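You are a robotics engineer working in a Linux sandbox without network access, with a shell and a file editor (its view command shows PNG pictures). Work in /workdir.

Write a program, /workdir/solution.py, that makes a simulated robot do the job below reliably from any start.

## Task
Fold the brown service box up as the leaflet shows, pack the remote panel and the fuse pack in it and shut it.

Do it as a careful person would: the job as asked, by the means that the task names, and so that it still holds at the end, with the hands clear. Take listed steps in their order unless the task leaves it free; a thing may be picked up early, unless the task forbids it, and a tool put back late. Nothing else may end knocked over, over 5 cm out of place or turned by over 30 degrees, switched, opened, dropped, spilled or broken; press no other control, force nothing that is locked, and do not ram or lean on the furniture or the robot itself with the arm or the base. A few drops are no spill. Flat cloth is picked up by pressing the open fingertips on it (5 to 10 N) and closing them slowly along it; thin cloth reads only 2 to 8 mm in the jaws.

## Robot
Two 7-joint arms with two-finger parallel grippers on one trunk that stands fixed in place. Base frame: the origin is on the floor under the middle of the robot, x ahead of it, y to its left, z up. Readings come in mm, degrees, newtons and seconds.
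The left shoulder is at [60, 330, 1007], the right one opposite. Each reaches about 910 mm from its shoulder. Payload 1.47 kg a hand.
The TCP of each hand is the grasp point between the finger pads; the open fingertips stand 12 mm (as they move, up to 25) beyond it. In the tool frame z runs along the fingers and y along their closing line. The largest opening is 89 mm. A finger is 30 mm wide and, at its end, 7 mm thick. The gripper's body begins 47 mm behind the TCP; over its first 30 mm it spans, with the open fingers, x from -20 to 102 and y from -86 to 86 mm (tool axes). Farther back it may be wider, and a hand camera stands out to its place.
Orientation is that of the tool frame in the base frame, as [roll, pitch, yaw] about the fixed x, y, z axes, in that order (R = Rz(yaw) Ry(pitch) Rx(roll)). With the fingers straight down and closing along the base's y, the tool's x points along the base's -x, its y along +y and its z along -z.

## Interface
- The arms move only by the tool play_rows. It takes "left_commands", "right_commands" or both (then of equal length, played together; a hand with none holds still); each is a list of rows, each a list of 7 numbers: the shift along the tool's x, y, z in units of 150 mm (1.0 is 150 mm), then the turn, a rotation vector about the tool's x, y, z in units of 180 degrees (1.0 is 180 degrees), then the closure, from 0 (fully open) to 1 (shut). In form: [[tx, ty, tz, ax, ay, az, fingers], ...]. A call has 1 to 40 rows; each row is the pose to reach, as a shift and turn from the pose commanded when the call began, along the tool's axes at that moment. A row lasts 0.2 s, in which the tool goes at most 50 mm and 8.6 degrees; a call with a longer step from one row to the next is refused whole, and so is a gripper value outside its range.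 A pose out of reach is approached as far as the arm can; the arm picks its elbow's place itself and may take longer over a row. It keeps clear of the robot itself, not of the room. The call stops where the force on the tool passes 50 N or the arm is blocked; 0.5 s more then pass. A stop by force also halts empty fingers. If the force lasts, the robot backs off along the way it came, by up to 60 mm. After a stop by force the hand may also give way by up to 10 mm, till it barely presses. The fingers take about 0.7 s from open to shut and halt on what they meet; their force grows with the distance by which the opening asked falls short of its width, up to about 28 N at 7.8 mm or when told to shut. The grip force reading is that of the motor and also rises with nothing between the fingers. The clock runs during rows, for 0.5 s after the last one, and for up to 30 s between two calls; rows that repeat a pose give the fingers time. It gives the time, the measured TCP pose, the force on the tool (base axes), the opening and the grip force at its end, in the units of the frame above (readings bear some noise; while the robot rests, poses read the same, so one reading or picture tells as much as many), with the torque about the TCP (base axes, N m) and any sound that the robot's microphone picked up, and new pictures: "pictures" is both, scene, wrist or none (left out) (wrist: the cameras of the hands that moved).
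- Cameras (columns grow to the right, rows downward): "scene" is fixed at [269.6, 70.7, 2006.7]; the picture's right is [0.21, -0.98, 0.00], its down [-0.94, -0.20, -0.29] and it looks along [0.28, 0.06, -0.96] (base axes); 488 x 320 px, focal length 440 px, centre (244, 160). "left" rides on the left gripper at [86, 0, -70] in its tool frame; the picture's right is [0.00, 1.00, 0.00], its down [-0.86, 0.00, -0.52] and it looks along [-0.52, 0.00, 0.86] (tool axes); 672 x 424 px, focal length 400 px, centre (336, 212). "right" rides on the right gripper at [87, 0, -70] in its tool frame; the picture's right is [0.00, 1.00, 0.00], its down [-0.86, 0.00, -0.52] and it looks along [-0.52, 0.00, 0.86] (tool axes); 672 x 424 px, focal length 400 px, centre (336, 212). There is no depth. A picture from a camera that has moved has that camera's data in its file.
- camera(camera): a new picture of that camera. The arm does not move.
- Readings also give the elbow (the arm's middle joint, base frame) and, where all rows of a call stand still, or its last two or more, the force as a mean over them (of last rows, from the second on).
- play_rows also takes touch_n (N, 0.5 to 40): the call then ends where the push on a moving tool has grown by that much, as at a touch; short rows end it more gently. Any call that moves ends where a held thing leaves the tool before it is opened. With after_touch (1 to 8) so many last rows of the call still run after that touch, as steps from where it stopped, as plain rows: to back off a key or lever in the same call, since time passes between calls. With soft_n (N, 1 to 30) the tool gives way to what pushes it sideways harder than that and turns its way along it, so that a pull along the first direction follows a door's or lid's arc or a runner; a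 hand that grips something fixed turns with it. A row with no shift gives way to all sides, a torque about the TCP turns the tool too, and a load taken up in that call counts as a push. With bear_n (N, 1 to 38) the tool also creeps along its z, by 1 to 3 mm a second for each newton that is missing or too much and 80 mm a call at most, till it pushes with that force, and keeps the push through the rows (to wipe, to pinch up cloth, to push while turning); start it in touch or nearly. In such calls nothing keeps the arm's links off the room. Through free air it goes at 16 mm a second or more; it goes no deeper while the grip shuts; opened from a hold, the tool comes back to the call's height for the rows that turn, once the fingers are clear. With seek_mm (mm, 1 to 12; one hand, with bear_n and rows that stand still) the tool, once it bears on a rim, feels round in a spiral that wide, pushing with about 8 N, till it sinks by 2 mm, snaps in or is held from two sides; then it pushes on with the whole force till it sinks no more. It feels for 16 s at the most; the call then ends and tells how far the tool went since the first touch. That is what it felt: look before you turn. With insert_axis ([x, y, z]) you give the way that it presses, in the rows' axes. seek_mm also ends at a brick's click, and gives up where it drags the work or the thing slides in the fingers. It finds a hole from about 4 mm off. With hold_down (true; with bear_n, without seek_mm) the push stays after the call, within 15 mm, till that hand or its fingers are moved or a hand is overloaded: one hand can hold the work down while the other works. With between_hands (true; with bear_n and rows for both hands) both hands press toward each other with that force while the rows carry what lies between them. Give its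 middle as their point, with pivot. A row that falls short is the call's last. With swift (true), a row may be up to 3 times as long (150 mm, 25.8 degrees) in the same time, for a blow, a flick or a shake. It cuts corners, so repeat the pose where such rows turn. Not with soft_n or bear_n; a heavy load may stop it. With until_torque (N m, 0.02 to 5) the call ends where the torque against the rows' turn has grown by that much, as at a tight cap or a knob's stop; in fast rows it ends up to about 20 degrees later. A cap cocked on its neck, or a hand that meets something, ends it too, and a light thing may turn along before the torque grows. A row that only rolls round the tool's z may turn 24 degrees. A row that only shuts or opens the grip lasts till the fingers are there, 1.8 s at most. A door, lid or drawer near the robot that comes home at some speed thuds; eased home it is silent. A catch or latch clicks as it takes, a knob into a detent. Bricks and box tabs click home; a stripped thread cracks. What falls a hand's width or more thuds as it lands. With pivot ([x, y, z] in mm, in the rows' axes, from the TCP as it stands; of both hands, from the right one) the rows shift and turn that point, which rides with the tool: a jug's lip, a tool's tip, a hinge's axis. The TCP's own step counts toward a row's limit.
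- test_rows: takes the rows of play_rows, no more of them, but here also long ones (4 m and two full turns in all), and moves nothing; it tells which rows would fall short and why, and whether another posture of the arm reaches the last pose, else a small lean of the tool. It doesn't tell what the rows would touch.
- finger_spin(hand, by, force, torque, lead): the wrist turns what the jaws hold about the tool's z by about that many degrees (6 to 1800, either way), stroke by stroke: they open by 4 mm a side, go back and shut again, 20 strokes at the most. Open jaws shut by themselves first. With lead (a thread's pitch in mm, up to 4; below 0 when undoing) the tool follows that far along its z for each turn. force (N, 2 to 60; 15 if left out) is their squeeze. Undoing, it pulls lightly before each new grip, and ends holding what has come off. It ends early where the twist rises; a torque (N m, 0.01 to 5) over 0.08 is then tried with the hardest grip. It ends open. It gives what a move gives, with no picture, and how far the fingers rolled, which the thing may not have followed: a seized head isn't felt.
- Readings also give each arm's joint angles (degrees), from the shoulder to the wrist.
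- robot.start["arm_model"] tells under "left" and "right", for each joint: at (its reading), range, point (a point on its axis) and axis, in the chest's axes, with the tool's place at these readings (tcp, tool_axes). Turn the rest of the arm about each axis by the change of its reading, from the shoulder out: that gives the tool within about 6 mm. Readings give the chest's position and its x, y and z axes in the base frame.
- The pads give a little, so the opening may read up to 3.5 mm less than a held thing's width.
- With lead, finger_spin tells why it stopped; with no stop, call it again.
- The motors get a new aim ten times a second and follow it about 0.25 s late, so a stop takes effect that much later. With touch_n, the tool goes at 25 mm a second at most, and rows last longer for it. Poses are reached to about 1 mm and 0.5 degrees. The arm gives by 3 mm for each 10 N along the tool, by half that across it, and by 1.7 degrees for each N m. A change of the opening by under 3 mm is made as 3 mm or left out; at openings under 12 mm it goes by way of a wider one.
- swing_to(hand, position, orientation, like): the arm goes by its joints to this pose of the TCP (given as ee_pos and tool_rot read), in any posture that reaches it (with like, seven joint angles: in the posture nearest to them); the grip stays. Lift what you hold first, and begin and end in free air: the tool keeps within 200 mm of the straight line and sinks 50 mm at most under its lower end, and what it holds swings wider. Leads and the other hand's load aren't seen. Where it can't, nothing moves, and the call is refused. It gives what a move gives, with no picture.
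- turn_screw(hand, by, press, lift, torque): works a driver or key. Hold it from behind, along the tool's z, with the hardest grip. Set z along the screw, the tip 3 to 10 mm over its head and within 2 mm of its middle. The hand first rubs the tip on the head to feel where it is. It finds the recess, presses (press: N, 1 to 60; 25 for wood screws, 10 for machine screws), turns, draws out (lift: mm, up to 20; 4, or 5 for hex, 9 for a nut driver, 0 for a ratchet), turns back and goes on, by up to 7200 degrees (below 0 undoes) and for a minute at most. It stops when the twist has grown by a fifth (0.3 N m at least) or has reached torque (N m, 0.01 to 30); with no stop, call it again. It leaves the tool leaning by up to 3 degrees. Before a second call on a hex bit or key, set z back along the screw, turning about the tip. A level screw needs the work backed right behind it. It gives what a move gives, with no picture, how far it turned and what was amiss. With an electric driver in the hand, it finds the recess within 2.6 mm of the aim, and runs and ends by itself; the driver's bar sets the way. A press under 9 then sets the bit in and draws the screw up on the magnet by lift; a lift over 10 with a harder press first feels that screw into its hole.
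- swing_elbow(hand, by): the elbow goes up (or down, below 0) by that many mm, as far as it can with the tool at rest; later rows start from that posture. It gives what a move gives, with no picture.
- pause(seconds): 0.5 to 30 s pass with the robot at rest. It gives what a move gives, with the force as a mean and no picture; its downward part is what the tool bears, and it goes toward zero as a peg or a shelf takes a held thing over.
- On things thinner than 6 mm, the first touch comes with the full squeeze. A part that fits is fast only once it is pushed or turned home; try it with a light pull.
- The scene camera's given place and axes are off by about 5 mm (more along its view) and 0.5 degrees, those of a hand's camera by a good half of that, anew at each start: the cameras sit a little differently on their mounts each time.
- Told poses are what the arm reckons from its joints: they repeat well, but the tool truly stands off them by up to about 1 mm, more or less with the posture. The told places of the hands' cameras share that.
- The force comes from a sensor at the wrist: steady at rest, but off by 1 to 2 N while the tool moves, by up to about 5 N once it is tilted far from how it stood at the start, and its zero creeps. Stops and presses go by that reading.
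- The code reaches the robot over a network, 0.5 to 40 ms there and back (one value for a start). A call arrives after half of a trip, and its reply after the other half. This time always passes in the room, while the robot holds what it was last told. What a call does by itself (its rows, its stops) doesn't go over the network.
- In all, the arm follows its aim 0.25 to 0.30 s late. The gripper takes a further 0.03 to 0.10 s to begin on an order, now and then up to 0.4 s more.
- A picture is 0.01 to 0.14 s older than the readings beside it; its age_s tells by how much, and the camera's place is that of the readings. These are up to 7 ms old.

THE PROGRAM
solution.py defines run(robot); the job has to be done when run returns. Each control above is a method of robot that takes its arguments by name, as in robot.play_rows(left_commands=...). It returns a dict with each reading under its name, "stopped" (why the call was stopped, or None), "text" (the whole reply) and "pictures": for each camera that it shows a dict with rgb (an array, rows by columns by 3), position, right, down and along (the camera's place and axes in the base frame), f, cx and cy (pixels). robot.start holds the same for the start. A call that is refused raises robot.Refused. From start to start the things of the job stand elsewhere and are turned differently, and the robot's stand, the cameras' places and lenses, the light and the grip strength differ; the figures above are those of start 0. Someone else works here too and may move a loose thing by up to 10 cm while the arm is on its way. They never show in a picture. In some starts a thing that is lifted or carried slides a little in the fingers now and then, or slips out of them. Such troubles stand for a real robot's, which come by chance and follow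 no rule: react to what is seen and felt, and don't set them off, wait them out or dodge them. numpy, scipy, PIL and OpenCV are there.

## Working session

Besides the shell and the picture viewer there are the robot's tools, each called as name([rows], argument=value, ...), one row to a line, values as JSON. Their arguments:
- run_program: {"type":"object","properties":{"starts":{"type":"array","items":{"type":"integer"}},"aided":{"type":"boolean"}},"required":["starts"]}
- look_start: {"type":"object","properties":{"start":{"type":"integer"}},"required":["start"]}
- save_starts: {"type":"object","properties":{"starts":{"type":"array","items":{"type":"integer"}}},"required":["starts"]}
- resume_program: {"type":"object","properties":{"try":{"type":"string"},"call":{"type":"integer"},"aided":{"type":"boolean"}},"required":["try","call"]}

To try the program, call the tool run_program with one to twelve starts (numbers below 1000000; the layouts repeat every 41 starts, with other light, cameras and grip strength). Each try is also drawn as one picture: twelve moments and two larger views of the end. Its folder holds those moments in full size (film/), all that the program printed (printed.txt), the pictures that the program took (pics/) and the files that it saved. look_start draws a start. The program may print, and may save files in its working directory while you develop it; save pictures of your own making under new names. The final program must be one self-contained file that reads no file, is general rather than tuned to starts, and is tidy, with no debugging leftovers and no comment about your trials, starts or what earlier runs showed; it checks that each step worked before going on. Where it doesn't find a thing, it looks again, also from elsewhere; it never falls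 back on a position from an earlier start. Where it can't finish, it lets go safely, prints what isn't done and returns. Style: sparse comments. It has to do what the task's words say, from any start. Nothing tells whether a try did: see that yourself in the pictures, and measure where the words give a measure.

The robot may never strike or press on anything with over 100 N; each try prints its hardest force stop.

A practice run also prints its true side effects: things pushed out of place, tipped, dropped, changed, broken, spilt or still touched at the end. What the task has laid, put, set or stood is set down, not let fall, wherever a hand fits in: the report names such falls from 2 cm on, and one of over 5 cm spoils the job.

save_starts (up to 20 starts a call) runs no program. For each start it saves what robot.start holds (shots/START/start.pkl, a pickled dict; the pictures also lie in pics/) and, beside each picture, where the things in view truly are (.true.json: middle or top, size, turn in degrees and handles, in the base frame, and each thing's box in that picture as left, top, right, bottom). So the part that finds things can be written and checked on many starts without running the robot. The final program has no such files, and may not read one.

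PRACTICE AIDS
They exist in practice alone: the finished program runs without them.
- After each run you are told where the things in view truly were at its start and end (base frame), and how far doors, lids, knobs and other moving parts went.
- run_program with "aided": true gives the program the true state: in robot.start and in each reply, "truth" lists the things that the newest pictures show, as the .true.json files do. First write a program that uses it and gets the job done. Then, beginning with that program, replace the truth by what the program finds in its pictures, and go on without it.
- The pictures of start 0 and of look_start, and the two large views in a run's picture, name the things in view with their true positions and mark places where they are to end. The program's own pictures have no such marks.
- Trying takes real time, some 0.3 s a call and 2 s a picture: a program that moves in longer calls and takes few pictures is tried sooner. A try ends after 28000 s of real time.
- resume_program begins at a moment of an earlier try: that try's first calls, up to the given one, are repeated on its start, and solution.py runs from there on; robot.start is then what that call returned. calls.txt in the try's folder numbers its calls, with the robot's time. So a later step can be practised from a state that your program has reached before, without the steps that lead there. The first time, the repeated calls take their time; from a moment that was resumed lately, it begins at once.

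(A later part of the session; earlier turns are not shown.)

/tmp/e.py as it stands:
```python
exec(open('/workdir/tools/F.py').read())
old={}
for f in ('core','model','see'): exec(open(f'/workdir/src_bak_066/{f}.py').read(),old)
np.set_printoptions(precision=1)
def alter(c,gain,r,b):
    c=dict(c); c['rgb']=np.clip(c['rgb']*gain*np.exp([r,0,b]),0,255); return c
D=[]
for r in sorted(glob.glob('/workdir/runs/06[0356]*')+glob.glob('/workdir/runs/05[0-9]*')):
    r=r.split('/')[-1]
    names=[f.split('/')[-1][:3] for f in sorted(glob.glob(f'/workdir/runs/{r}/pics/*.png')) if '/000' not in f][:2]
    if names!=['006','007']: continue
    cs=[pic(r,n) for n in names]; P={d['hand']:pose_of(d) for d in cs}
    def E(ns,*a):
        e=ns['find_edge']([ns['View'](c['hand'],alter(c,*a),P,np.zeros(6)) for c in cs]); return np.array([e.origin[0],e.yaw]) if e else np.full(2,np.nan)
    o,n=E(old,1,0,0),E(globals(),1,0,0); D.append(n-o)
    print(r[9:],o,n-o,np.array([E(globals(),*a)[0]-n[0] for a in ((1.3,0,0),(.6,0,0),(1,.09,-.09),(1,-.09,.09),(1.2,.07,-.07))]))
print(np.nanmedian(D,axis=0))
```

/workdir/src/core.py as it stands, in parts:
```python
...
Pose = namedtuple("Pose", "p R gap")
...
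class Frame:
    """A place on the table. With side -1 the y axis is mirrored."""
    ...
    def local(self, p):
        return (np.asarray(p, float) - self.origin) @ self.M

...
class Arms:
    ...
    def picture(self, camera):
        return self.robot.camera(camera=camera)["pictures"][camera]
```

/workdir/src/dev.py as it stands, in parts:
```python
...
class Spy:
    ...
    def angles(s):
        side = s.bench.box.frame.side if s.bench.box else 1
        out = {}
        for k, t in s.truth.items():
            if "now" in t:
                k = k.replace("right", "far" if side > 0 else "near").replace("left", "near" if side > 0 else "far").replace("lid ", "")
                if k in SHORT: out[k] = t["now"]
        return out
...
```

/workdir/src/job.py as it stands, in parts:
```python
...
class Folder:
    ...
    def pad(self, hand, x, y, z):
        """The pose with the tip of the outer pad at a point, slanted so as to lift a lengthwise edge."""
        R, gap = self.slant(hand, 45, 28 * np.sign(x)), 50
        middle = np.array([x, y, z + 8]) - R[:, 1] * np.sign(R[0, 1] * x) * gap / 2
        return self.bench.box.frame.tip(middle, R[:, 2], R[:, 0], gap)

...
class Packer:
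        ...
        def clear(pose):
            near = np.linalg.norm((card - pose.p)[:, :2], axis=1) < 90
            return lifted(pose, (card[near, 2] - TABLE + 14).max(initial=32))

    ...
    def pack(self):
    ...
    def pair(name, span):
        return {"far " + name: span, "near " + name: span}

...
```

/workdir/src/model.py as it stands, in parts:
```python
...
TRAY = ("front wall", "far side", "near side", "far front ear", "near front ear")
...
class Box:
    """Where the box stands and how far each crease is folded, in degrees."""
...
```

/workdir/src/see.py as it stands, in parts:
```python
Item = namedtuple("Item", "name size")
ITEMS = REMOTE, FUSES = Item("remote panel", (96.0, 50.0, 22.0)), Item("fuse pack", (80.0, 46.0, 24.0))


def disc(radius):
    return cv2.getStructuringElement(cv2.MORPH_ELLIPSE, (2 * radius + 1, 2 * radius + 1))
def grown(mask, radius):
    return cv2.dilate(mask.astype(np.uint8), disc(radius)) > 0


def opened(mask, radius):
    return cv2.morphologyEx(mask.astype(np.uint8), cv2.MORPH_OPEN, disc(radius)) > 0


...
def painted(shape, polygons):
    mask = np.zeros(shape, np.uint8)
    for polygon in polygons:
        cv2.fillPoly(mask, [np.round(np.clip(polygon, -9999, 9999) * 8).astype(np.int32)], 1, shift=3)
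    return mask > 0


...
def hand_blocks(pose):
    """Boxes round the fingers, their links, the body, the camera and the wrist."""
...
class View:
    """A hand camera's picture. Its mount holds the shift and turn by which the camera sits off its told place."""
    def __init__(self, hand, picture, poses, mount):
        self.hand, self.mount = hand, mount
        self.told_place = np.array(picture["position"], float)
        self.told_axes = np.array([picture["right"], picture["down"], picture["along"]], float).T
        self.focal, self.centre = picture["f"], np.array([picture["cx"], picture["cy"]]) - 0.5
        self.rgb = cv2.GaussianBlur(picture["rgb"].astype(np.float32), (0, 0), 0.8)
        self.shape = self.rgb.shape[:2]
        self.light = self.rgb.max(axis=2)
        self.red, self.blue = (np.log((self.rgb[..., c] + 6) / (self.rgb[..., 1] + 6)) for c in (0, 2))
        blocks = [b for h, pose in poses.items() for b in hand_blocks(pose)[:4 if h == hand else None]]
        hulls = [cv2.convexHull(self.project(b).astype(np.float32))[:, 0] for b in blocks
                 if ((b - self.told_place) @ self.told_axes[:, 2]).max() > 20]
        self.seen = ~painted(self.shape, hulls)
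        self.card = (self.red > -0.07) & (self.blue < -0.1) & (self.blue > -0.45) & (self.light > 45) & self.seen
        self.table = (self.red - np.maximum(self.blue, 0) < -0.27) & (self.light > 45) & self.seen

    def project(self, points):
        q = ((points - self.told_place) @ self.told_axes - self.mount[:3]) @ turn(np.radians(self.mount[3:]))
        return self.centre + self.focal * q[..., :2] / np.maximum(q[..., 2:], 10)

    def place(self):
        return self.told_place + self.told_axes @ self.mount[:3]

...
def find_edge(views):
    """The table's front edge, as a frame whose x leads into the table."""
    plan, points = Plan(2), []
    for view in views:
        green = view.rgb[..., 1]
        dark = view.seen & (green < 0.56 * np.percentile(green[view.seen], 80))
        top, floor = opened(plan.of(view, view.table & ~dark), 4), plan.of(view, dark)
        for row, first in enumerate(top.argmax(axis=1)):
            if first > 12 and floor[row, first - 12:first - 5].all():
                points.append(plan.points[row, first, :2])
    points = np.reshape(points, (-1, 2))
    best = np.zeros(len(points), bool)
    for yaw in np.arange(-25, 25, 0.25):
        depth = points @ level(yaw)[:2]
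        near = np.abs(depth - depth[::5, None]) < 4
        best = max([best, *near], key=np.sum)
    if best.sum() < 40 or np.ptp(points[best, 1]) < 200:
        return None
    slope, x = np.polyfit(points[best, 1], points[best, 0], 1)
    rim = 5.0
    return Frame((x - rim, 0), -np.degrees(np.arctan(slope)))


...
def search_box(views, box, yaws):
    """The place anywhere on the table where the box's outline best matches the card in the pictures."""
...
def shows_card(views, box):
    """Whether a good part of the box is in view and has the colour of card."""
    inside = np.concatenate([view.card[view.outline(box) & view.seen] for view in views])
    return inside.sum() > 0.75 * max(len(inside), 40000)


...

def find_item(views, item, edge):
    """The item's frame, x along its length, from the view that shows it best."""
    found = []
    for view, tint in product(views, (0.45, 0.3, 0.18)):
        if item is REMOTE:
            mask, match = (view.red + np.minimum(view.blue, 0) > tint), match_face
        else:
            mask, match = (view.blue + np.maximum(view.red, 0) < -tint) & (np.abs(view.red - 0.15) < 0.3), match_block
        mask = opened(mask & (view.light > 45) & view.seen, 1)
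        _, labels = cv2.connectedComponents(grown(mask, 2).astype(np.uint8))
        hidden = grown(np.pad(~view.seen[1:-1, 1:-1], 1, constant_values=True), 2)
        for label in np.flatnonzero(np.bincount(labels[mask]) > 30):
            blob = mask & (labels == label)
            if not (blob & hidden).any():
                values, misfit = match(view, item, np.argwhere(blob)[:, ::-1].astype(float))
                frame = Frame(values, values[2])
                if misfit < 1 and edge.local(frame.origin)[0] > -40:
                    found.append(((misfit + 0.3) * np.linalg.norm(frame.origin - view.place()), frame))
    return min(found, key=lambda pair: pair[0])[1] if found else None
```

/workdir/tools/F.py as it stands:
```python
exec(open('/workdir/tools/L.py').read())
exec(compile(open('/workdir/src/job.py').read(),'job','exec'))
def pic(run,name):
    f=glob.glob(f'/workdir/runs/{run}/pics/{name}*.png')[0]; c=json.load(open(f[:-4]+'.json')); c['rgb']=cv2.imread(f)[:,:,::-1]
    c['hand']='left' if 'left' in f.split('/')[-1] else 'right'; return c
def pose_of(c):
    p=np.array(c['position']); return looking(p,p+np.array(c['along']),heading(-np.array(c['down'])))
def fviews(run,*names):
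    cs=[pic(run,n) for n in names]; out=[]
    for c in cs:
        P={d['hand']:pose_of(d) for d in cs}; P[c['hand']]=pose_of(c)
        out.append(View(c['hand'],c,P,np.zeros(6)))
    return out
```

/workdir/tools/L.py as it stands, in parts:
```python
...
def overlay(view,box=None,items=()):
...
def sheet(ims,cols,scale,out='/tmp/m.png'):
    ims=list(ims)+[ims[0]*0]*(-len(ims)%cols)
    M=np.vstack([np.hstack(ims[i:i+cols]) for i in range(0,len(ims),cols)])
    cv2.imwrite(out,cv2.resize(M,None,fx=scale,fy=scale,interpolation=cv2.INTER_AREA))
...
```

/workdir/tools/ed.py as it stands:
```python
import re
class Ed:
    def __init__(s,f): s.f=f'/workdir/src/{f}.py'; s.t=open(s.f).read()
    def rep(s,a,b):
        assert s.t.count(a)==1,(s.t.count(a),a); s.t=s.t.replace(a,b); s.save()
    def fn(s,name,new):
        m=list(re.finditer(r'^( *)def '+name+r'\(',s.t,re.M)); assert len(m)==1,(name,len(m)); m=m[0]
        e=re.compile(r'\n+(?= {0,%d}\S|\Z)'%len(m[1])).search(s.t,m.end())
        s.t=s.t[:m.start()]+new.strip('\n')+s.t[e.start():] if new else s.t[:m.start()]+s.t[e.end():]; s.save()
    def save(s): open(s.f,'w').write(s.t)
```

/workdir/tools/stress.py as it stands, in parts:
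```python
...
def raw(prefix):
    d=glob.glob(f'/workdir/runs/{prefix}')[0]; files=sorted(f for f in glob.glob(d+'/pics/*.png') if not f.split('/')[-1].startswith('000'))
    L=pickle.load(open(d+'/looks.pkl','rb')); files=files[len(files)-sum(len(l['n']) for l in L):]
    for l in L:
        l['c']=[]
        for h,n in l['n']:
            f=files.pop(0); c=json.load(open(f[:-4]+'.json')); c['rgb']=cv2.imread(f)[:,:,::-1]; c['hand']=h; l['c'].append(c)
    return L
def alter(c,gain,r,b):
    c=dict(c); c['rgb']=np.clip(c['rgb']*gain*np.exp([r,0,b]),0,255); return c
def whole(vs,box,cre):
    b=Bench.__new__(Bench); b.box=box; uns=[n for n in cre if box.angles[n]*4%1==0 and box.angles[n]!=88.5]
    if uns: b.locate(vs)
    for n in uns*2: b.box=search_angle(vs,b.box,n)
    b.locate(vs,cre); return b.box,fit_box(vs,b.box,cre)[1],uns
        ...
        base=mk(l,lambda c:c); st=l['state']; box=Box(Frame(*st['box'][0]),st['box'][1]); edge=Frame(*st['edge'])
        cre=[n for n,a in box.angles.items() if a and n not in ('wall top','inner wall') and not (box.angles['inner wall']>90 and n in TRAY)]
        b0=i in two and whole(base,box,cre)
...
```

View /tmp/m.png

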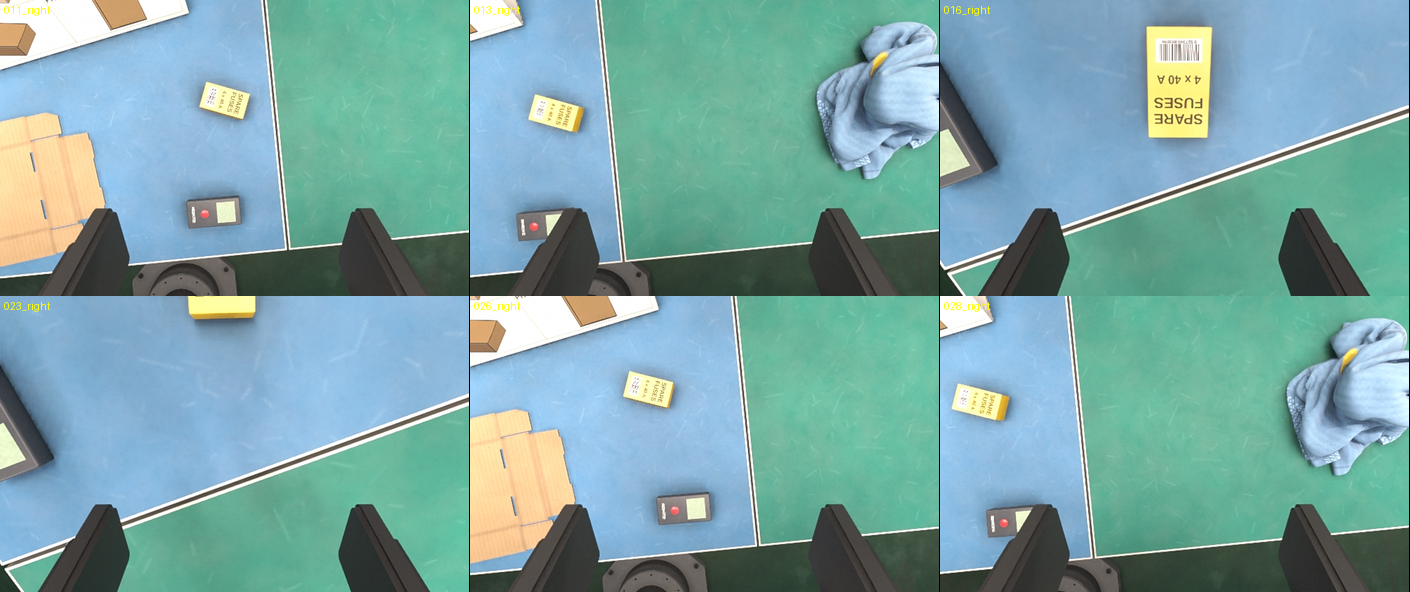

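```bash
cd /workdir && python3 - <<'E'
s=open('src/see.py').read()
a=s.index("        self.rgb = cv2.GaussianBlur"); b=s.index("    def project(self")
s=s[:a]+'''        self.shape = picture["rgb"].shape[:2]
        blocks = [b for h, pose in poses.items() for b in hand_blocks(pose)[:4 if h == hand else None]]
        hulls = [cv2.convexHull(self.project(b).astype(np.float32))[:, 0] for b in blocks
                 if ((b - self.told_place) @ self.told_axes[:, 2]).max() > 20]
        self.seen = ~painted(self.shape, hulls)
        rgb = cv2.GaussianBlur(picture["rgb"].astype(np.float32), (0, 0), 0.8)
        self.rgb = rgb * BRIGHTNESS / max(np.percentile(rgb[..., 1], 83), 50)
        self.red, self.blue = (np.log((self.rgb[..., c] + 6) / (self.rgb[..., 1] + 6)) for c in (0, 2))
        self.lit = (self.rgb.max(axis=2) > 0.3 * BRIGHTNESS) & self.seen
        self.table = (self.red - np.maximum(self.blue, 0) < -0.27) & self.lit
        self.card = self.card_coloured()

    def card_coloured(self):
        """Allows for the camera's colour cast, which the plainly brown pixels give away."""
        brown = (self.red > 0) & (self.red - self.blue > 0.2) & self.lit
        cast = np.clip(np.median(np.r_[self.blue[brown] - CARD_BLUE, np.zeros(5000)]), -0.1, 0.1)
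        return (self.red + cast / 2 > -0.07) & (np.abs(self.blue - cast - CARD_BLUE) < 0.175) & self.lit

'''+s[b:]
s=s.replace('''Item("fuse pack", (80.0, 46.0, 24.0))
''','''Item("fuse pack", (80.0, 46.0, 24.0))
BRIGHTNESS = 150.0
CARD_BLUE = -0.27
''')
s=s.replace('''        green = view.rgb[..., 1]
        dark = view.seen & (green < 0.56 * np.percentile(green[view.seen], 80))
''','''        dark = (view.rgb[..., 1] < 0.56 * BRIGHTNESS) & view.seen
''')
s=s.replace("mask & (view.light > 45) & view.seen","mask & view.lit")
open('src/see.py','w').write(s)
E
grep -n "light" src/*.py; (time python3 tools/stress.py 065_start104 063_start100 > /tmp/s1.txt 2>&1 &  python3 tools/stress.py 063_start89 065_start110 > /tmp/s2.txt 2>&1; wait); cut -c1-120 /tmp/s1.txt /tmp/s2.txt
```

```text
065_start104 [ 0.21 -0.29  0.19 -0.28] items 28
  cold   share 0.86->0.86 dpos 0.6 dang 0.7 9f- 11f- 21f- 23f- 33f- 36f- 46f- 49f- 227f- 229f- 249f- 251f- 253f-
  cold+  share 0.86->0.86 dpos 0.3 dang 0.9 9f- 11f- 21f- 23f- 33f- 36f- 46f- 49f- 227f- 229f- 245r:4 249f- 251f- 253f- 
  warm   share 0.86->0.86 dpos 0.6 dang 2.0 
  warm+  share 0.86->0.86 dpos 0.3 dang 1.8 11f- 23f- 33f:3 86f+ 245r:4 251f- 266r:4
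  dark   share 0.86->0.86 dpos 0.0 dang 0.7 
  pink   share 0.86->0.85 dpos 0.2 dang 0.8 11f- 21f- 23f- 36f- 251f-
  green  share 0.86->0.86 dpos 0.2 dang 0.9 
063_start100 [ 0.12 -0.17  0.08 -0.16] items 23
  cold   share 0.87->0.88 dpos 0.1 dang 1.0 
  cold+  share 0.87->0.88 dpos 1.4 dang 0.2 
  warm   share 0.87->0.86 dpos 2.5 dang 0.7 275r:4
  warm+  share 0.87->0.89 dpos 1.8 dang 1.0 275r:4
  dark   share 0.87->0.89 dpos 1.9 dang 0.4 
  pink   share 0.87->0.89 dpos 1.8 dang 1.1 
  green  share 0.87->0.89 dpos 1.6 dang 0.4 
063_start89 [ 0.14 -0.16  0.12 -0.17] items 28
  cold   share 0.93->0.94 dpos 0.2 dang 0.9 
  cold+  share 0.93->0.93 dpos 0.1 dang 0.2 
  warm   share 0.93->0.93 dpos 0.3 dang 1.9 
  warm+  share 0.93->0.93 dpos 0.2 dang 0.5 
  dark   share 0.93->0.93 dpos 0.1 dang 0.2 
  pink   share 0.93->0.94 dpos 0.1 dang 1.8 
  green  share 0.93->0.93 dpos 0.1 dang 0.7 
065_start110 [ 0.17 -0.28  0.2  -0.28] items 31
  cold   share 0.87->0.88 dpos 0.2 dang 0.6 
  cold+  share 0.87->0.87 dpos 0.2 dang 0.5 271r:3 293r:3
  warm   share 0.87->0.86 dpos 0.2 dang 0.9 258f-
  warm+  share 0.87->0.86 dpos 0.2 dang 1.0 271r:3 293r:3
  dark   share 0.87->0.87 dpos 0.1 dang 1.0 
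  pink   share 0.87->0.87 dpos 0.1 dang 0.3 
  green  share 0.87->0.87 dpos 0.1 dang 0.5 56f+
real	2m40.362s
user	2m35.581s
sys	0m0.551s
```

```bash
cd /workdir && sed -i 's/np.percentile(rgb\[..., 1\], 83)/np.percentile(rgb[..., 1] * self.seen, 84)/' src/see.py && cat > /tmp/f.py <<'E'
import sys; sys.argv=sys.argv[:1]
exec(open('/workdir/tools/stress.py').read())
ims=[]
for run,n,alt in (('065_start104',11,(1,0,0)),('065_start104',11,(1.2,.05,-.07)),('065_start104',11,(1,.03,.1)),('065_start104',23,(1.2,.05,-.07)),('065_start104',21,(1,.03,.1)),('065_start110',258,(1,.09,-.11))):
    l=[l for l in raw(run) if l['n'][0][1]==n][0]
    t=l['truth']['fuse pack']
    for c in l['c'][-1:]:
        v=View(c['hand'],alter(c,*alt),{k:Pose(*v) for k,v in l['hands'].items()},np.zeros(6))
        u,w=v.project(np.array(t['centre'],float)).astype(int); u=np.clip(u,60,610); w=np.clip(w,50,370); S=np.s_[w-50:w+50,u-60:u+60]
        ims.append(alter(c,*alt)['rgb'][S][...,::-1].astype('u1'))
        for tint in (.45,.3,.18):
            m=(v.blue+np.maximum(v.red,0)<-tint)&(np.abs(v.red-.15)<.3); o=opened(m&v.lit,1)
            ims.append((np.dstack([o,o,m])[S]*255).astype('u1'))
sheet(ims,8,1.5)
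E
python3 /tmp/f.py
```

```text
(no output)
```

View /tmp/m.png

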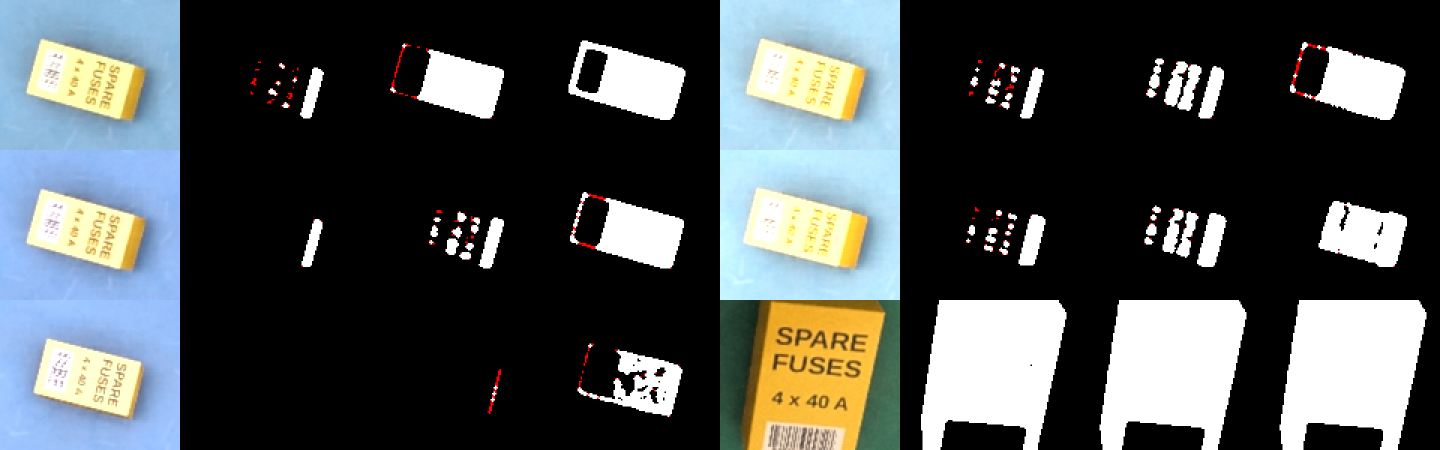

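```bash
cd /workdir && python3 - <<'E'
s=open('src/see.py').read()
a=s.index("def find_item(")
s=s[:a]+'''def item_masks(view, item):
    """The red of the remote's button or the yellow of the fuse pack, from strong to washed out."""
    tints = 0.45, 0.3, 0.18
    if item is REMOTE:
        return [view.red + np.minimum(view.blue, 0) > tint for tint in tints]
    masks = [(view.blue + np.maximum(view.red, 0) < -tint) & (np.abs(view.red - 0.15) < 0.3) for tint in tints]
    return [*masks, masks[-1] | grown(opened(masks[-1], 1), 18) & view.glare] if view.glare.any() else masks


def find_item(views, item, edge):
    """The item's frame, x along its length, from the view that shows it best."""
    match, found = match_face if item is REMOTE else match_block, []
    for view, mask in [(view, mask) for view in views for mask in item_masks(view, item)]:
        mask = opened(mask & view.lit, 1)
'''+s[s.index("        _, labels = cv2.connectedComponents(grown(mask, 2)"):]
s=s.replace('''        self.table = (self.red -''','''        self.glare = rgb[..., :2].min(axis=2) > 230
        self.table = (self.red -''')
open('src/see.py','w').write(s)
E
tail -32 src/see.py
cat > /tmp/g.py <<'E'
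import sys; runs=sys.argv[1:]; sys.argv=sys.argv[:1]
exec(open('/workdir/tools/stress.py').read())
old={}
for f in ('core','model','see'): exec(open(f'/workdir/src_bak_066/{f}.py').read(),old)
for run in runs:
    run=run.split('/')[-1]; out=''; tot=0
    for l in raw(run)[1:]:
        st=l['state']; edge=Frame(*st['edge'])
        if not ((len(l['c'])==1 and l['c'][0]['hand']=='right') or st['box'][1]['flap']>0): continue
        mk=lambda ns,a:[ns['View'](c['hand'],alter(c,*a),{k:Pose(*v) for k,v in l['hands'].items()},np.array(st['mounts'][c['hand']])) for c in l['c']]
        A,B,C=mk(old,(1,0,0)),mk(globals(),(1,0,0)),mk(globals(),(1.25,.04,-.04))
        for i in (0,1):
            a=old['find_item'](A,old['ITEMS'][i],edge); tot+=bool(a)
            for tag,V in (('',B),('B',C)):
                b=find_item(V,ITEMS[i],edge); n=f" {l['n'][0][1]}{'rf'[i]}{tag}"
                t=l['truth'].get(ITEMS[i].name); err=lambda f: f"{np.linalg.norm((f.origin-t['centre'])[:2]):.0f}" if t and f else '-'
                if bool(a)!=bool(b) or a and np.linalg.norm(a.origin-b.origin)>3: out+=f"{n}({err(a)}>{err(b)})"
    print(run,tot,out,flush=True)
E
(time python3 /tmp/g.py runs/063* > /tmp/s1.txt 2>&1 &  python3 /tmp/g.py runs/065* > /tmp/s2.txt 2>&1; wait); cat /tmp/s1.txt /tmp/s2.txt
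```

```text
def refine(errors, values):
    for _ in range(10):
        slopes = np.column_stack([errors(values + step) - errors(values - step) for step in np.eye(len(values)) / 2])
        values = values - np.clip(np.linalg.lstsq(slopes, errors(values), rcond=None)[0], -5, 5)
    return values


def item_masks(view, item):
    """The red of the remote's button or the yellow of the fuse pack, from strong to washed out."""
    tints = 0.45, 0.3, 0.18
    if item is REMOTE:
        return [view.red + np.minimum(view.blue, 0) > tint for tint in tints]
    masks = [(view.blue + np.maximum(view.red, 0) < -tint) & (np.abs(view.red - 0.15) < 0.3) for tint in tints]
    return [*masks, masks[-1] | grown(opened(masks[-1], 1), 18) & view.glare] if view.glare.any() else masks


def find_item(views, item, edge):
    """The item's frame, x along its length, from the view that shows it best."""
    match, found = match_face if item is REMOTE else match_block, []
    for view, mask in [(view, mask) for view in views for mask in item_masks(view, item)]:
        mask = opened(mask & view.lit, 1)
        _, labels = cv2.connectedComponents(grown(mask, 2).astype(np.uint8))
        hidden = grown(np.pad(~view.seen[1:-1, 1:-1], 1, constant_values=True), 2)
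        for label in np.flatnonzero(np.bincount(labels[mask]) > 30):
            blob = mask & (labels == label)
            if not (blob & hidden).any():
                values, misfit = match(view, item, np.argwhere(blob)[:, ::-1].astype(float))
                frame = Frame(values, values[2])
                if misfit < 1 and edge.local(frame.origin)[0] > -40:
                    found.append(((misfit + 0.3) * np.linalg.norm(frame.origin - view.place()), frame))
    return min(found, key=lambda pair: pair[0])[1] if found else None
063_start100 23 
063_start102 25 
063_start105 24 
063_start83 26 
063_start84 25 
063_start86 24 
063_start87 23  238fB(->354) 245rB(3>1) 245f(->480) 245fB(->529) 260fB(->540) 267rB(2>1)
063_start89 28 
063_start92 23  247rB(2>2) 247fB(->527) 269rB(2>2)
063_start94 26  242rB(1>5) 264rB(2>4)
063_start97 25 
Traceback (most recent call last):
  File "/tmp/g.py", line 8, in <module>
    st=l['state']; edge=Frame(*st['edge'])
                        ~~~~~^^^^^^^^^^^^^
TypeError: __main__.Frame() argument after * must be an iterable, not NoneType
065_start104 28  36fB(2>4) 49fB(3>-) 229fB(1>4) 245rB(2>2) 251fB(1>-) 266rB(2>2)
065_start106 28  270rB(1>4)
065_start108 23 
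065_start109 22 
065_start110 31  271rB(1>2) 293rB(1>3)
065_start113 26 
065_start114 24 
065_start119 26  251rB(2>3)
065_start120 25 
065_start98 23 
real	1m46.539s
user	1m43.525s
sys	0m0.797s
```

```bash
cd /workdir && python3 - <<'E'
s=open('src/see.py').read(); o=open('src_bak_066/see.py').read()
s=s[:s.index("def item_masks(")]+o[o.index("def find_item("):]
s=s.replace('''        self.glare = rgb[..., :2].min(axis=2) > 230
''','')
open('src/see.py','w').write(s)
s=open('/tmp/g.py').read().replace("st=l['state']; edge","st=l['state']\n        if not st['edge']: continue\n        edge")
open('/tmp/g.py','w').write(s)
E
diff src_bak_066/see.py src/see.py; (time python3 /tmp/g.py runs/063* > /tmp/s1.txt 2>&1 &  python3 /tmp/g.py runs/065* runs/060* > /tmp/s2.txt 2>&1; wait); cat /tmp/s1.txt /tmp/s2.txt | grep '('
```

```text
2a3,4
> BRIGHTNESS = 150.0
> CARD_BLUE = -0.27
51,54c53
<         self.rgb = cv2.GaussianBlur(picture["rgb"].astype(np.float32), (0, 0), 0.8)
<         self.shape = self.rgb.shape[:2]
<         self.light = self.rgb.max(axis=2)
<         self.red, self.blue = (np.log((self.rgb[..., c] + 6) / (self.rgb[..., 1] + 6)) for c in (0, 2))
---
>         self.shape = picture["rgb"].shape[:2]
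59,60c58,69
<         self.card = (self.red > -0.07) & (self.blue < -0.1) & (self.blue > -0.45) & (self.light > 45) & self.seen
<         self.table = (self.red < -0.2) & (self.light > 55) & self.seen
---
>         rgb = cv2.GaussianBlur(picture["rgb"].astype(np.float32), (0, 0), 0.8)
>         self.rgb = rgb * BRIGHTNESS / max(np.percentile(rgb[..., 1] * self.seen, 84), 50)
>         self.red, self.blue = (np.log((self.rgb[..., c] + 6) / (self.rgb[..., 1] + 6)) for c in (0, 2))
>         self.lit = (self.rgb.max(axis=2) > 0.3 * BRIGHTNESS) & self.seen
>         self.table = (self.red - np.maximum(self.blue, 0) < -0.27) & self.lit
>         self.card = self.card_coloured()
> 
>     def card_coloured(self):
>         """Allows for the camera's colour cast, which the plainly brown pixels give away."""
>         brown = (self.red > 0) & (self.red - self.blue > 0.2) & self.lit
>         cast = np.clip(np.median(np.r_[self.blue[brown] - CARD_BLUE, np.zeros(5000)]), -0.1, 0.1)
>         return (self.red + cast / 2 > -0.07) & (np.abs(self.blue - cast - CARD_BLUE) < 0.175) & self.lit
107,108c116,117
<         top = opened(plan.of(view, view.table), 4)
<         floor = plan.of(view, view.seen & ~grown(view.card, 3) & ~view.table)
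---
>         dark = (view.rgb[..., 1] < 0.56 * BRIGHTNESS) & view.seen
>         top, floor = opened(plan.of(view, view.table & ~dark), 4), plan.of(view, dark)
110c119
<             if first > 12 and floor[row, first - 12:first - 1].all():
---
>             if first > 12 and floor[row, first - 12:first - 5].all():
Traceback (most recent call last):
Traceback (most recent call last):
real	0m1.297s
user	0m1.137s
sys	0m0.099s
```

```bash
cd /workdir && sed -i 's/mask & (view.light > 45) & view.seen/mask \& view.lit/' src/see.py; grep -n "light" src/*.py; (time python3 /tmp/g.py runs/063* > /tmp/s1.txt 2>&1 &  python3 /tmp/g.py runs/065* runs/060* > /tmp/s2.txt 2>&1; wait); cat /tmp/s1.txt /tmp/s2.txt | grep '('
```

```text
063_start87 23  238fB(->354) 245rB(3>1) 245fB(->529) 260fB(->540) 267rB(2>1)
063_start92 23  247rB(2>2) 269rB(2>2)
063_start94 26  242rB(1>5) 264rB(2>4)
063_start99 25  82fB(->375) 236fB(->351) 280fB(3>3)
065_start104 28  9fB(4>-) 11fB(4>-) 21fB(3>-) 23fB(4>-) 33fB(3>6) 36fB(2>4) 49fB(3>-) 229fB(1>-) 245rB(2>2) 251fB(1>-) 266rB(2>2)
065_start106 28  270rB(1>4)
065_start110 31  271rB(1>2) 293rB(1>3)
065_start119 26  251rB(2>3)
060_start47 29  242fB(392>-) 263f(->390)
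real	1m37.495s
user	1m35.634s
sys	0m0.325s
```

```bash
cd /workdir && cat > /tmp/f.py <<'E'
import sys; sys.argv=sys.argv[:1]
exec(open('/workdir/tools/stress.py').read())
ims=[]; B=(1.25,.04,-.04); A=(1,0,0)
mb=match_block; H=[]
def match_block(v,it,blob):
    r=mb(v,it,blob); 
    if r[1]<1: H.append((v,blob,r))
    return r
for run,n,alt in (('063_start87',238,B),('063_start87',245,B),('063_start99',82,B),('063_start99',236,B),('060_start47',242,A),('060_start47',263,A),('065_start104',11,A),('065_start104',21,A),('065_start104',33,B)):
    l=[l for l in raw(run) if l['n'][0][1]==n][0]; H.clear()
    find_item([View(c['hand'],alter(c,*alt),{k:Pose(*v) for k,v in l['hands'].items()},np.zeros(6)) for c in l['c']],FUSES,Frame((300,0),0))
    for v,blob,r in H:
        u,w=blob.mean(0).astype(int); u=np.clip(u,60,610); w=np.clip(w,50,370); S=np.s_[w-50:w+50,u-60:u+60]; I=tuple(blob[:,::-1].astype(int).T)
        m=np.zeros(v.shape,'u1'); m[I]=255
        ims+=[np.clip(v.rgb[S][...,::-1],0,255).astype('u1'),np.dstack([m]*3)[S]]
        print(run,n,round(r[1],2),np.array([np.median(a[I]) for a in (v.red,v.blue,v.rgb[...,1])]))
sheet(ims,8,1.5)
E
python3 /tmp/f.py
```

```text
063_start87 238 0.96 [  0.13  -0.32 147.87]
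063_start87 238 0.97 [  0.13  -0.32 148.32]
063_start99 82 0.91 [  0.17  -0.36 158.91]
063_start99 236 0.98 [  0.18  -0.37 159.05]
060_start47 242 0.88 [  0.15  -0.34 148.55]
060_start47 263 0.95 [  0.15  -0.34 150.96]
065_start104 11 0.24 [  0.    -0.36 196.97]
065_start104 21 0.2 [  0.    -0.29 187.62]
065_start104 33 0.87 [  0.04  -0.33 141.23]
```

View /tmp/m.png

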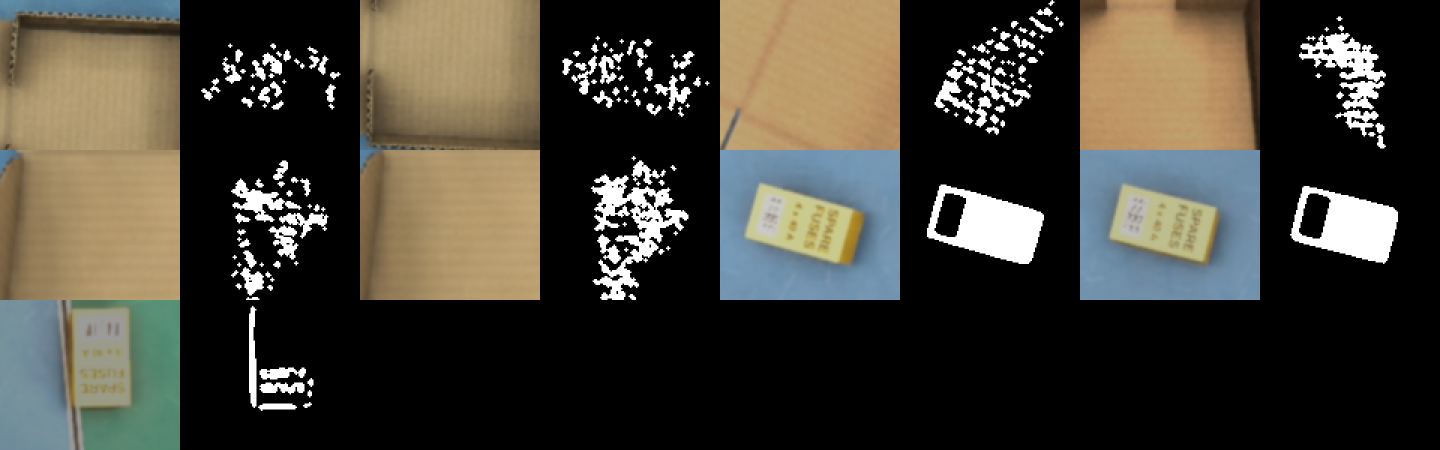

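```bash
cd /workdir && python3 - <<'E'
s=open('src/see.py').read()
s=s[:s.index("def find_item(")]+'''def blobs(view, item):
    """The pixels of each patch that stands out in the red of the remote's button or the yellow of the fuse pack."""
    hidden = grown(np.pad(~view.seen[1:-1, 1:-1], 1, constant_values=True), 2)
    for tint, purity in ((0.45, 1), (0.3, 1), (0.18, 1), (0.08, 2)):
        if item is REMOTE:
            colour = view.red + purity * np.minimum(view.blue, 0)
        else:
            colour = -(view.blue + purity * np.maximum(view.red, 0)) * (np.abs(view.red - 0.15) < 0.3)
        mask = opened((colour > tint) & view.lit, 1)
        _, labels = cv2.connectedComponents(grown(mask, 2).astype(np.uint8))
        for label in np.flatnonzero(np.bincount(labels[mask]) > 30):
            blob = mask & (labels == label)
            contrast = np.median(colour[blob]) - np.median(colour[grown(blob, 6) & ~blob])
            if contrast > 0.1 and not (blob & hidden).any():
                yield np.argwhere(blob)[:, ::-1].astype(float)


def find_item(views, item, edge):
    """The item's frame, x along its length, from the view that shows it best."""
    match, found = match_face if item is REMOTE else match_block, []
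    for view in views:
        for blob in blobs(view, item):
            values, misfit = match(view, item, blob)
            frame = Frame(values, values[2])
            if misfit < 1 and edge.local(frame.origin)[0] > -40:
                found.append(((misfit + 0.3) * np.linalg.norm(frame.origin - view.place()), frame))
    return min(found, key=lambda pair: pair[0])[1] if found else None
'''
open('src/see.py','w').write(s)
E
(time python3 /tmp/g.py runs/063* > /tmp/s1.txt 2>&1 &  python3 /tmp/g.py runs/065* runs/060* > /tmp/s2.txt 2>&1; wait); cat /tmp/s1.txt /tmp/s2.txt | grep '('
```

```text
063_start87 23  245rB(3>1) 267rB(2>1)
063_start92 23  247rB(2>2) 269rB(2>2)
063_start94 26  242rB(1>5) 264rB(2>4)
063_start99 25  280fB(3>3)
065_start104 28  23fB(4>-) 223fB(->377) 245rB(2>2) 266rB(2>2)
065_start106 28  270rB(1>4)
065_start110 31  271rB(1>2) 293rB(1>3)
065_start119 26  251rB(2>3)
060_start47 29  242f(392>-) 242fB(392>-)
060_start75 27  210fB(->367)
real	1m54.315s
user	1m51.644s
sys	0m0.698s
```

```bash
cd /workdir && python3 - <<'E'
import re
s=open('/tmp/f.py').read()
s=re.sub(r"for run,n,alt in \(.*\):", "for run,n,alt in (('065_start104',223,B),('060_start75',210,B),('065_start104',11,B),('065_start104',21,B),('065_start104',33,B),('065_start104',49,B),('065_start104',251,B)):",s)
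open('/tmp/f.py','w').write(s)
E
python3 /tmp/f.py
```

```text
065_start104 223 0.97 [  0.09  -0.34 153.78]
060_start75 210 0.92 [  0.05  -0.26 158.11]
065_start104 11 0.36 [  0.    -0.19 162.  ]
065_start104 21 0.28 [  0.    -0.13 152.68]
065_start104 33 0.87 [  0.04  -0.33 141.23]
065_start104 33 0.39 [  0.    -0.17 154.21]
065_start104 49 0.37 [  0.    -0.16 152.09]
065_start104 251 0.58 [  0.01  -0.26 145.82]
```

View /tmp/m.png

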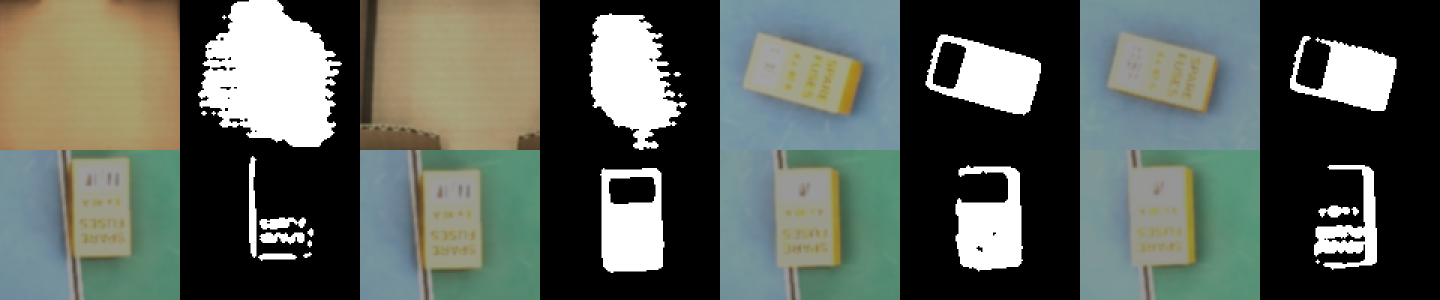

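```bash
cd /workdir && python3 - <<'E'
import sys; sys.path.insert(0,'tools')
from ed import Ed
Ed('see').rep('''            contrast = np.median(colour[blob]) - np.median(colour[grown(blob, 6) & ~blob])
            if contrast > 0.1 and not (blob & hidden).any():''','''            contrast = np.median(view.rgb[blob], axis=0) - np.median(view.rgb[grown(blob, 6) & ~blob], axis=0)
            if np.linalg.norm(contrast) > 25 and not (blob & hidden).any():''')
E
sed -i 's/np.array(\[np.median(a\[I\]) for a in (v.red,v.blue,v.rgb\[...,1\])\])/np.linalg.norm(np.median(v.rgb[m>0],axis=0)-np.median(v.rgb[grown(m>0,6)\&~(m>0)],axis=0))/' /tmp/f.py; python3 /tmp/f.py
(time python3 /tmp/g.py runs/063* > /tmp/s1.txt 2>&1 &  python3 /tmp/g.py runs/065* runs/060* > /tmp/s2.txt 2>&1; wait); cat /tmp/s1.txt /tmp/s2.txt | grep '('
```

```text
065_start104 11 0.36 61.641228
065_start104 21 0.28 51.96207
065_start104 33 0.87 25.2678
065_start104 33 0.39 72.71256
065_start104 49 0.37 54.45319
065_start104 251 0.58 30.254477
063_start87 23  245rB(3>1) 267rB(2>1)
063_start92 23  247rB(2>2) 269rB(2>2)
063_start94 26  242rB(1>5) 264rB(2>4)
063_start99 25  280fB(3>3)
065_start104 28  23fB(4>-) 245rB(2>2) 266rB(2>2)
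065_start106 28  270rB(1>4)
065_start110 31  271rB(1>2) 293rB(1>3)
065_start119 26  251rB(2>3)
060_start47 29  242f(392>-) 242fB(392>-)
real	1m52.863s
user	1m50.810s
sys	0m0.604s
```

```bash
cd /workdir && python3 /tmp/e.py | awk '{print}' | tail -14; cat > /tmp/a.py <<'E'
exec(open('/workdir/tools/F.py').read())
ims=[]
for r in ('066_start50505','063_start100','063_start89','065_start104'):
    vs=fviews(r,'006','007'); e=find_edge(vs)
    b=search_box(vs, Box(Frame(vs[0].place(), 0)), range(0, 360, 5)); print(e.origin,e.yaw,b.frame.origin,b.frame.yaw,shows_card(vs,b))
    for v in vs:
        ims.append(overlay(v,b)); ims.append(np.dstack([v.table,v.card,v.seen*0.3]).__mul__(255).astype('u1'))
sheet(ims,4,0.5)
E
python3 /tmp/a.py
```

```text
98 [351.9   2.2] [-0.2  0. ] [ 0.1  0.   0.8 -1.   0.6]
1000 [353.4   2.2] [-0.3  0.1] [ 0.   0.   0.7 -1.2  0.6]
2345 [340.8  -5.8] [-0.5 -0. ] [ 0.1  0.   1.1 -1.   0.8]
235 [364.3   2.2] [-0.4  0.1] [ 0.   0.   0.9 -2.4  0.7]
238 [400.2   1.2] [ 0.9 -0.1] [-0.   0.   1.5 -1.5  1.2]
242 [391.5  -1.2] [-0.1  0.2] [ 0.3  0.   1.  -3.1  0.9]
31337 [433.8   5.5] [-0.  0.] [ 0.   0.   0.7 -1.   0.6]
4711 [394.4  -1.3] [ 0.2 -0.1] [ 0.   0.   1.  -1.   0.5]
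50505 [360.3  -4. ] [110.6   8.5] [-0.   0.   0.9 -1.1  0.5]
6061 [469.2   4.7] [-0.2  0. ] [ 0.1  0.   0.7 -1.2  0.5]
777 [360.7   4. ] [-0.5  0.1] [ 0.   0.   1.1 -1.6  0.9]
8192 [403.5   1.9] [-0.3  0. ] [ 0.   0.   1.2 -1.   0.7]
99999 [463.9  -2.2] [-0.2  0. ] [ 0.2  0.   0.9 -2.5  0.8]
[-0.4  0. ]
[471.   0. 740.] 4.499968558210788 [606. 358. 740.] 0 True
[358.6   0.  740. ] -2.372073517819536 [618. 166. 740.] 165 True
[333.8   0.  740. ] -2.0591224288295473 [480. 154. 740.] 335 True
[428.5   0.  740. ] 5.217723661986177 [564. 226. 740.] 10 True
```

View /tmp/m.png

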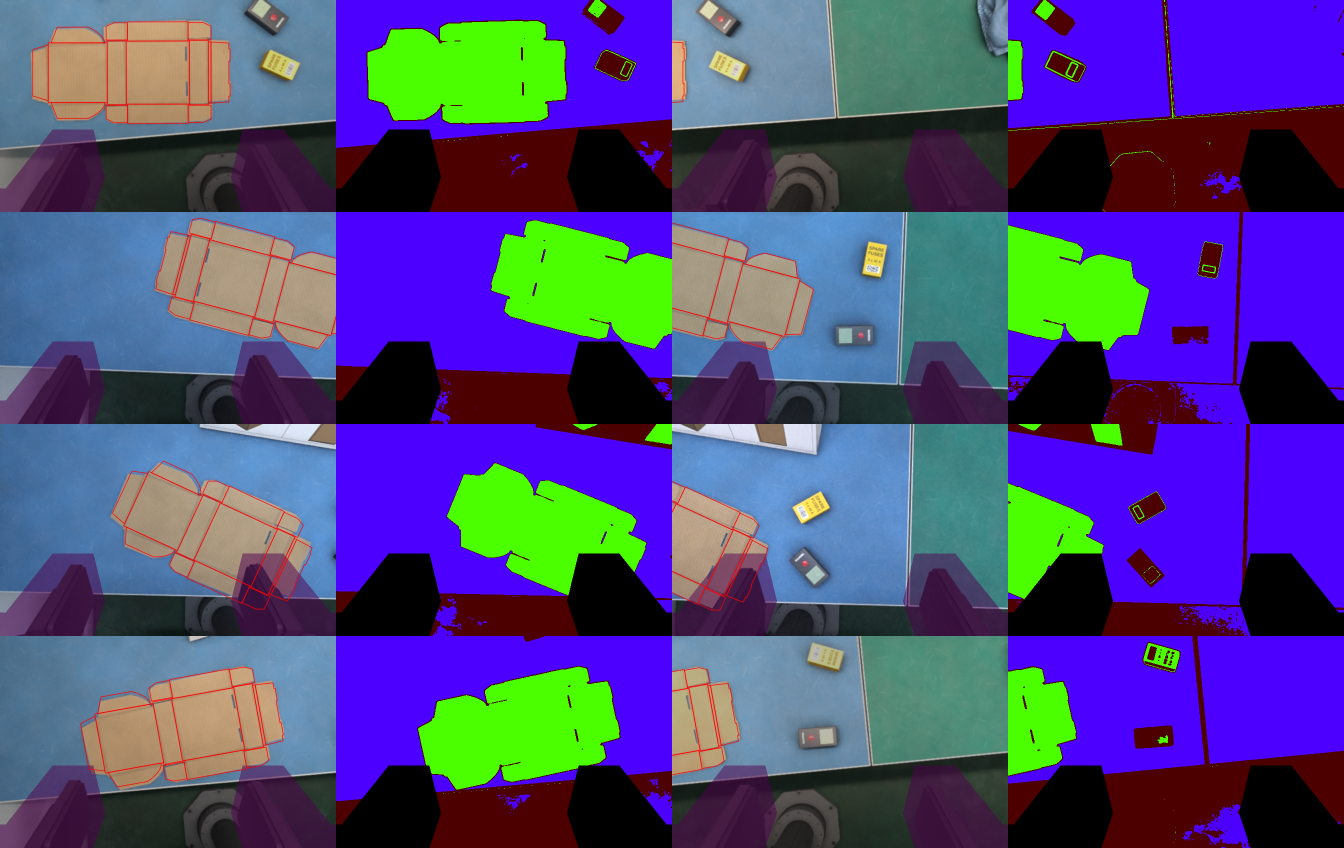

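```bash
cd /workdir && cat > /tmp/h.py <<'E'
import sys; runs=sys.argv[1:]; sys.argv=sys.argv[:1]
exec(open('/workdir/tools/stress.py').read())
old={}
for f in ('core','model','see','job'): exec(open(f'/workdir/src_bak_066/{f}.py').read(),old)
src=open('/workdir/tools/stress.py').read(); exec(src[src.index('def whole'):src.index('CASES=')],old)
for run in runs:
    run=run.split('/')[-1]; E=[]; none=[0,0]; R=[]; W=[]; out=''
    for l in raw(run)[1:]:
        st=l['state']
        if not st['edge']: continue
        mk=lambda ns:[ns['View'](c['hand'],c,{k:Pose(*v) for k,v in l['hands'].items()},np.array(st['mounts'][c['hand']])) for c in l['c']]
        if len(l['c'])==1 and l['c'][0]['hand']=='left' and l['c'][0]['along'][2]<-.999:
            a,b=old['find_edge'](mk(old)),find_edge(mk(globals())); none[0]+=not a; none[1]+=not b
            ref=a or Frame(*st['edge']); p=Frame(*st['box'][0]).origin
            if b: E.append([abs(b.local(p)[0]-ref.local(p)[0]),abs(b.yaw-ref.yaw)])
        if len(l['c'])==2:
            box=Box(Frame(*st['box'][0]),st['box'][1])
            cre=[n for n,a in box.angles.items() if a and n not in ('wall top','inner wall') and not (box.angles['inner wall']>90 and n in TRAY)]
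            a,b=old['whole'](mk(old),box,cre),whole(mk(globals()),box,cre)
            R.append([a[1],b[1],np.linalg.norm(a[0].frame.origin-b[0].frame.origin)])
            for c in a[2]:
                d=b[0].angles[c]-a[0].angles[c]
                if 'wing' in c: W.append(d)
                if abs(d)>2: out+=f" {c}:{a[0].angles[c]:.0f}>{b[0].angles[c]:.0f}({l['angles'].get(c,0):.0f})"
    R=np.array(R); print(run[9:],'edge',np.max(E+[[0,0]],axis=0),none,f"share {R[:,0].min():.2f}>{R[:,1].min():.2f} dpos {R[:,2].max():.1f}",np.array(W),out,flush=True)
E
(time python3 /tmp/h.py runs/063* > /tmp/s1.txt 2>&1 &  python3 /tmp/h.py runs/065* runs/060*7* > /tmp/s2.txt 2>&1; wait); cat /tmp/s1.txt /tmp/s2.txt
```

```text
100 edge [0.83 0.11] [0, 0] share 0.87>0.87 dpos 2.3 [-1.9  -0.36]  lid:-3>0(-3)
102 edge [0.95 0.16] [0, 0] share 0.89>0.88 dpos 1.5 [-0.16 -0.  ] 
105 edge [1.11 0.2 ] [0, 0] share 0.93>0.93 dpos 0.6 [-0.18 -0.74] 
83 edge [0.68 0.14] [0, 0] share 0.76>0.75 dpos 0.2 [-0.16  0.  ] 
84 edge [0.53 0.11] [0, 2] share 0.86>0.86 dpos 0.2 [ 0.03 -0.04  0.1 ] 
86 edge [47.48  6.35] [0, 1] share 0.88>0.87 dpos 0.3 [-0.46 -0.65] 
87 edge [0.87 0.25] [0, 1] share 0.88>0.91 dpos 0.2 [ 0.03 -0.2 ]  lid:89>86(94)
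89 edge [0.67 0.02] [0, 2] share 0.78>0.93 dpos 1.9 [-0.43 -0.6 ] 
92 edge [0.69 0.08] [1, 4] share 0.92>0.91 dpos 0.4 [-0.29  0.13] 
94 edge [0.44 0.14] [0, 2] share 0.90>0.90 dpos 0.1 [-0.01 -0.05]  near front ear:81>69(84)
97 edge [0.93 0.24] [3, 3] share 0.92>0.85 dpos 1.1 [-0.33  0.1 ]  lid:-3>-1(-3)
99 edge [1.52 0.14] [7, 5] share 0.88>0.89 dpos 0.4 [0.26 0.18]  lid:86>88(93)
104 edge [1.76 0.14] [3, 1] share 0.86>0.86 dpos 0.2 [-0.19  0.05] 
106 edge [0.9  0.14] [1, 3] share 0.95>0.94 dpos 0.1 [ 0.01 -0.04] 
108 edge [0.93 0.1 ] [0, 2] share 0.88>0.88 dpos 0.4 [ 0.04 -0.3 ] 
109 edge [0.66 0.09] [0, 2] share 0.96>0.97 dpos 0.1 [0. 0.] 
110 edge [0.51 0.08] [0, 1] share 0.87>0.87 dpos 0.1 [0.01 0.02] 
113 edge [0.46 0.09] [0, 0] share 0.89>0.88 dpos 0.1 [ 0.03 -0.28] 
114 edge [0.61 0.08] [0, 3] share 0.87>0.87 dpos 0.2 [-0.05 -0.85] 
119 edge [0.45 0.12] [0, 2] share 0.81>0.82 dpos 0.7 [-0.    0.87] 
120 edge [0.55 0.08] [0, 3] share 0.88>0.88 dpos 0.2 [ 0.14 -0.72] 
98 edge [0.34 0.07] [1, 1] share 0.69>0.69 dpos 0.1 [-0.01  0.06] 
47 edge [1.69 0.26] [0, 1] share 0.88>0.87 dpos 0.2 [0.04 0.42] 
75 edge [45.68  5.54] [1, 1] share 0.87>0.87 dpos 0.2 [-0.06 -0.36] 
76 edge [1.41 0.11] [0, 1] share 0.91>0.90 dpos 0.1 [-0.24 -0.13]  lid:86>88(93)
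77 edge [0.64 0.03] [1, 3] share 0.84>0.83 dpos 0.2 [-0.06 -0.19] 
real	3m23.966s
user	3m19.413s
sys	0m1.575s
```

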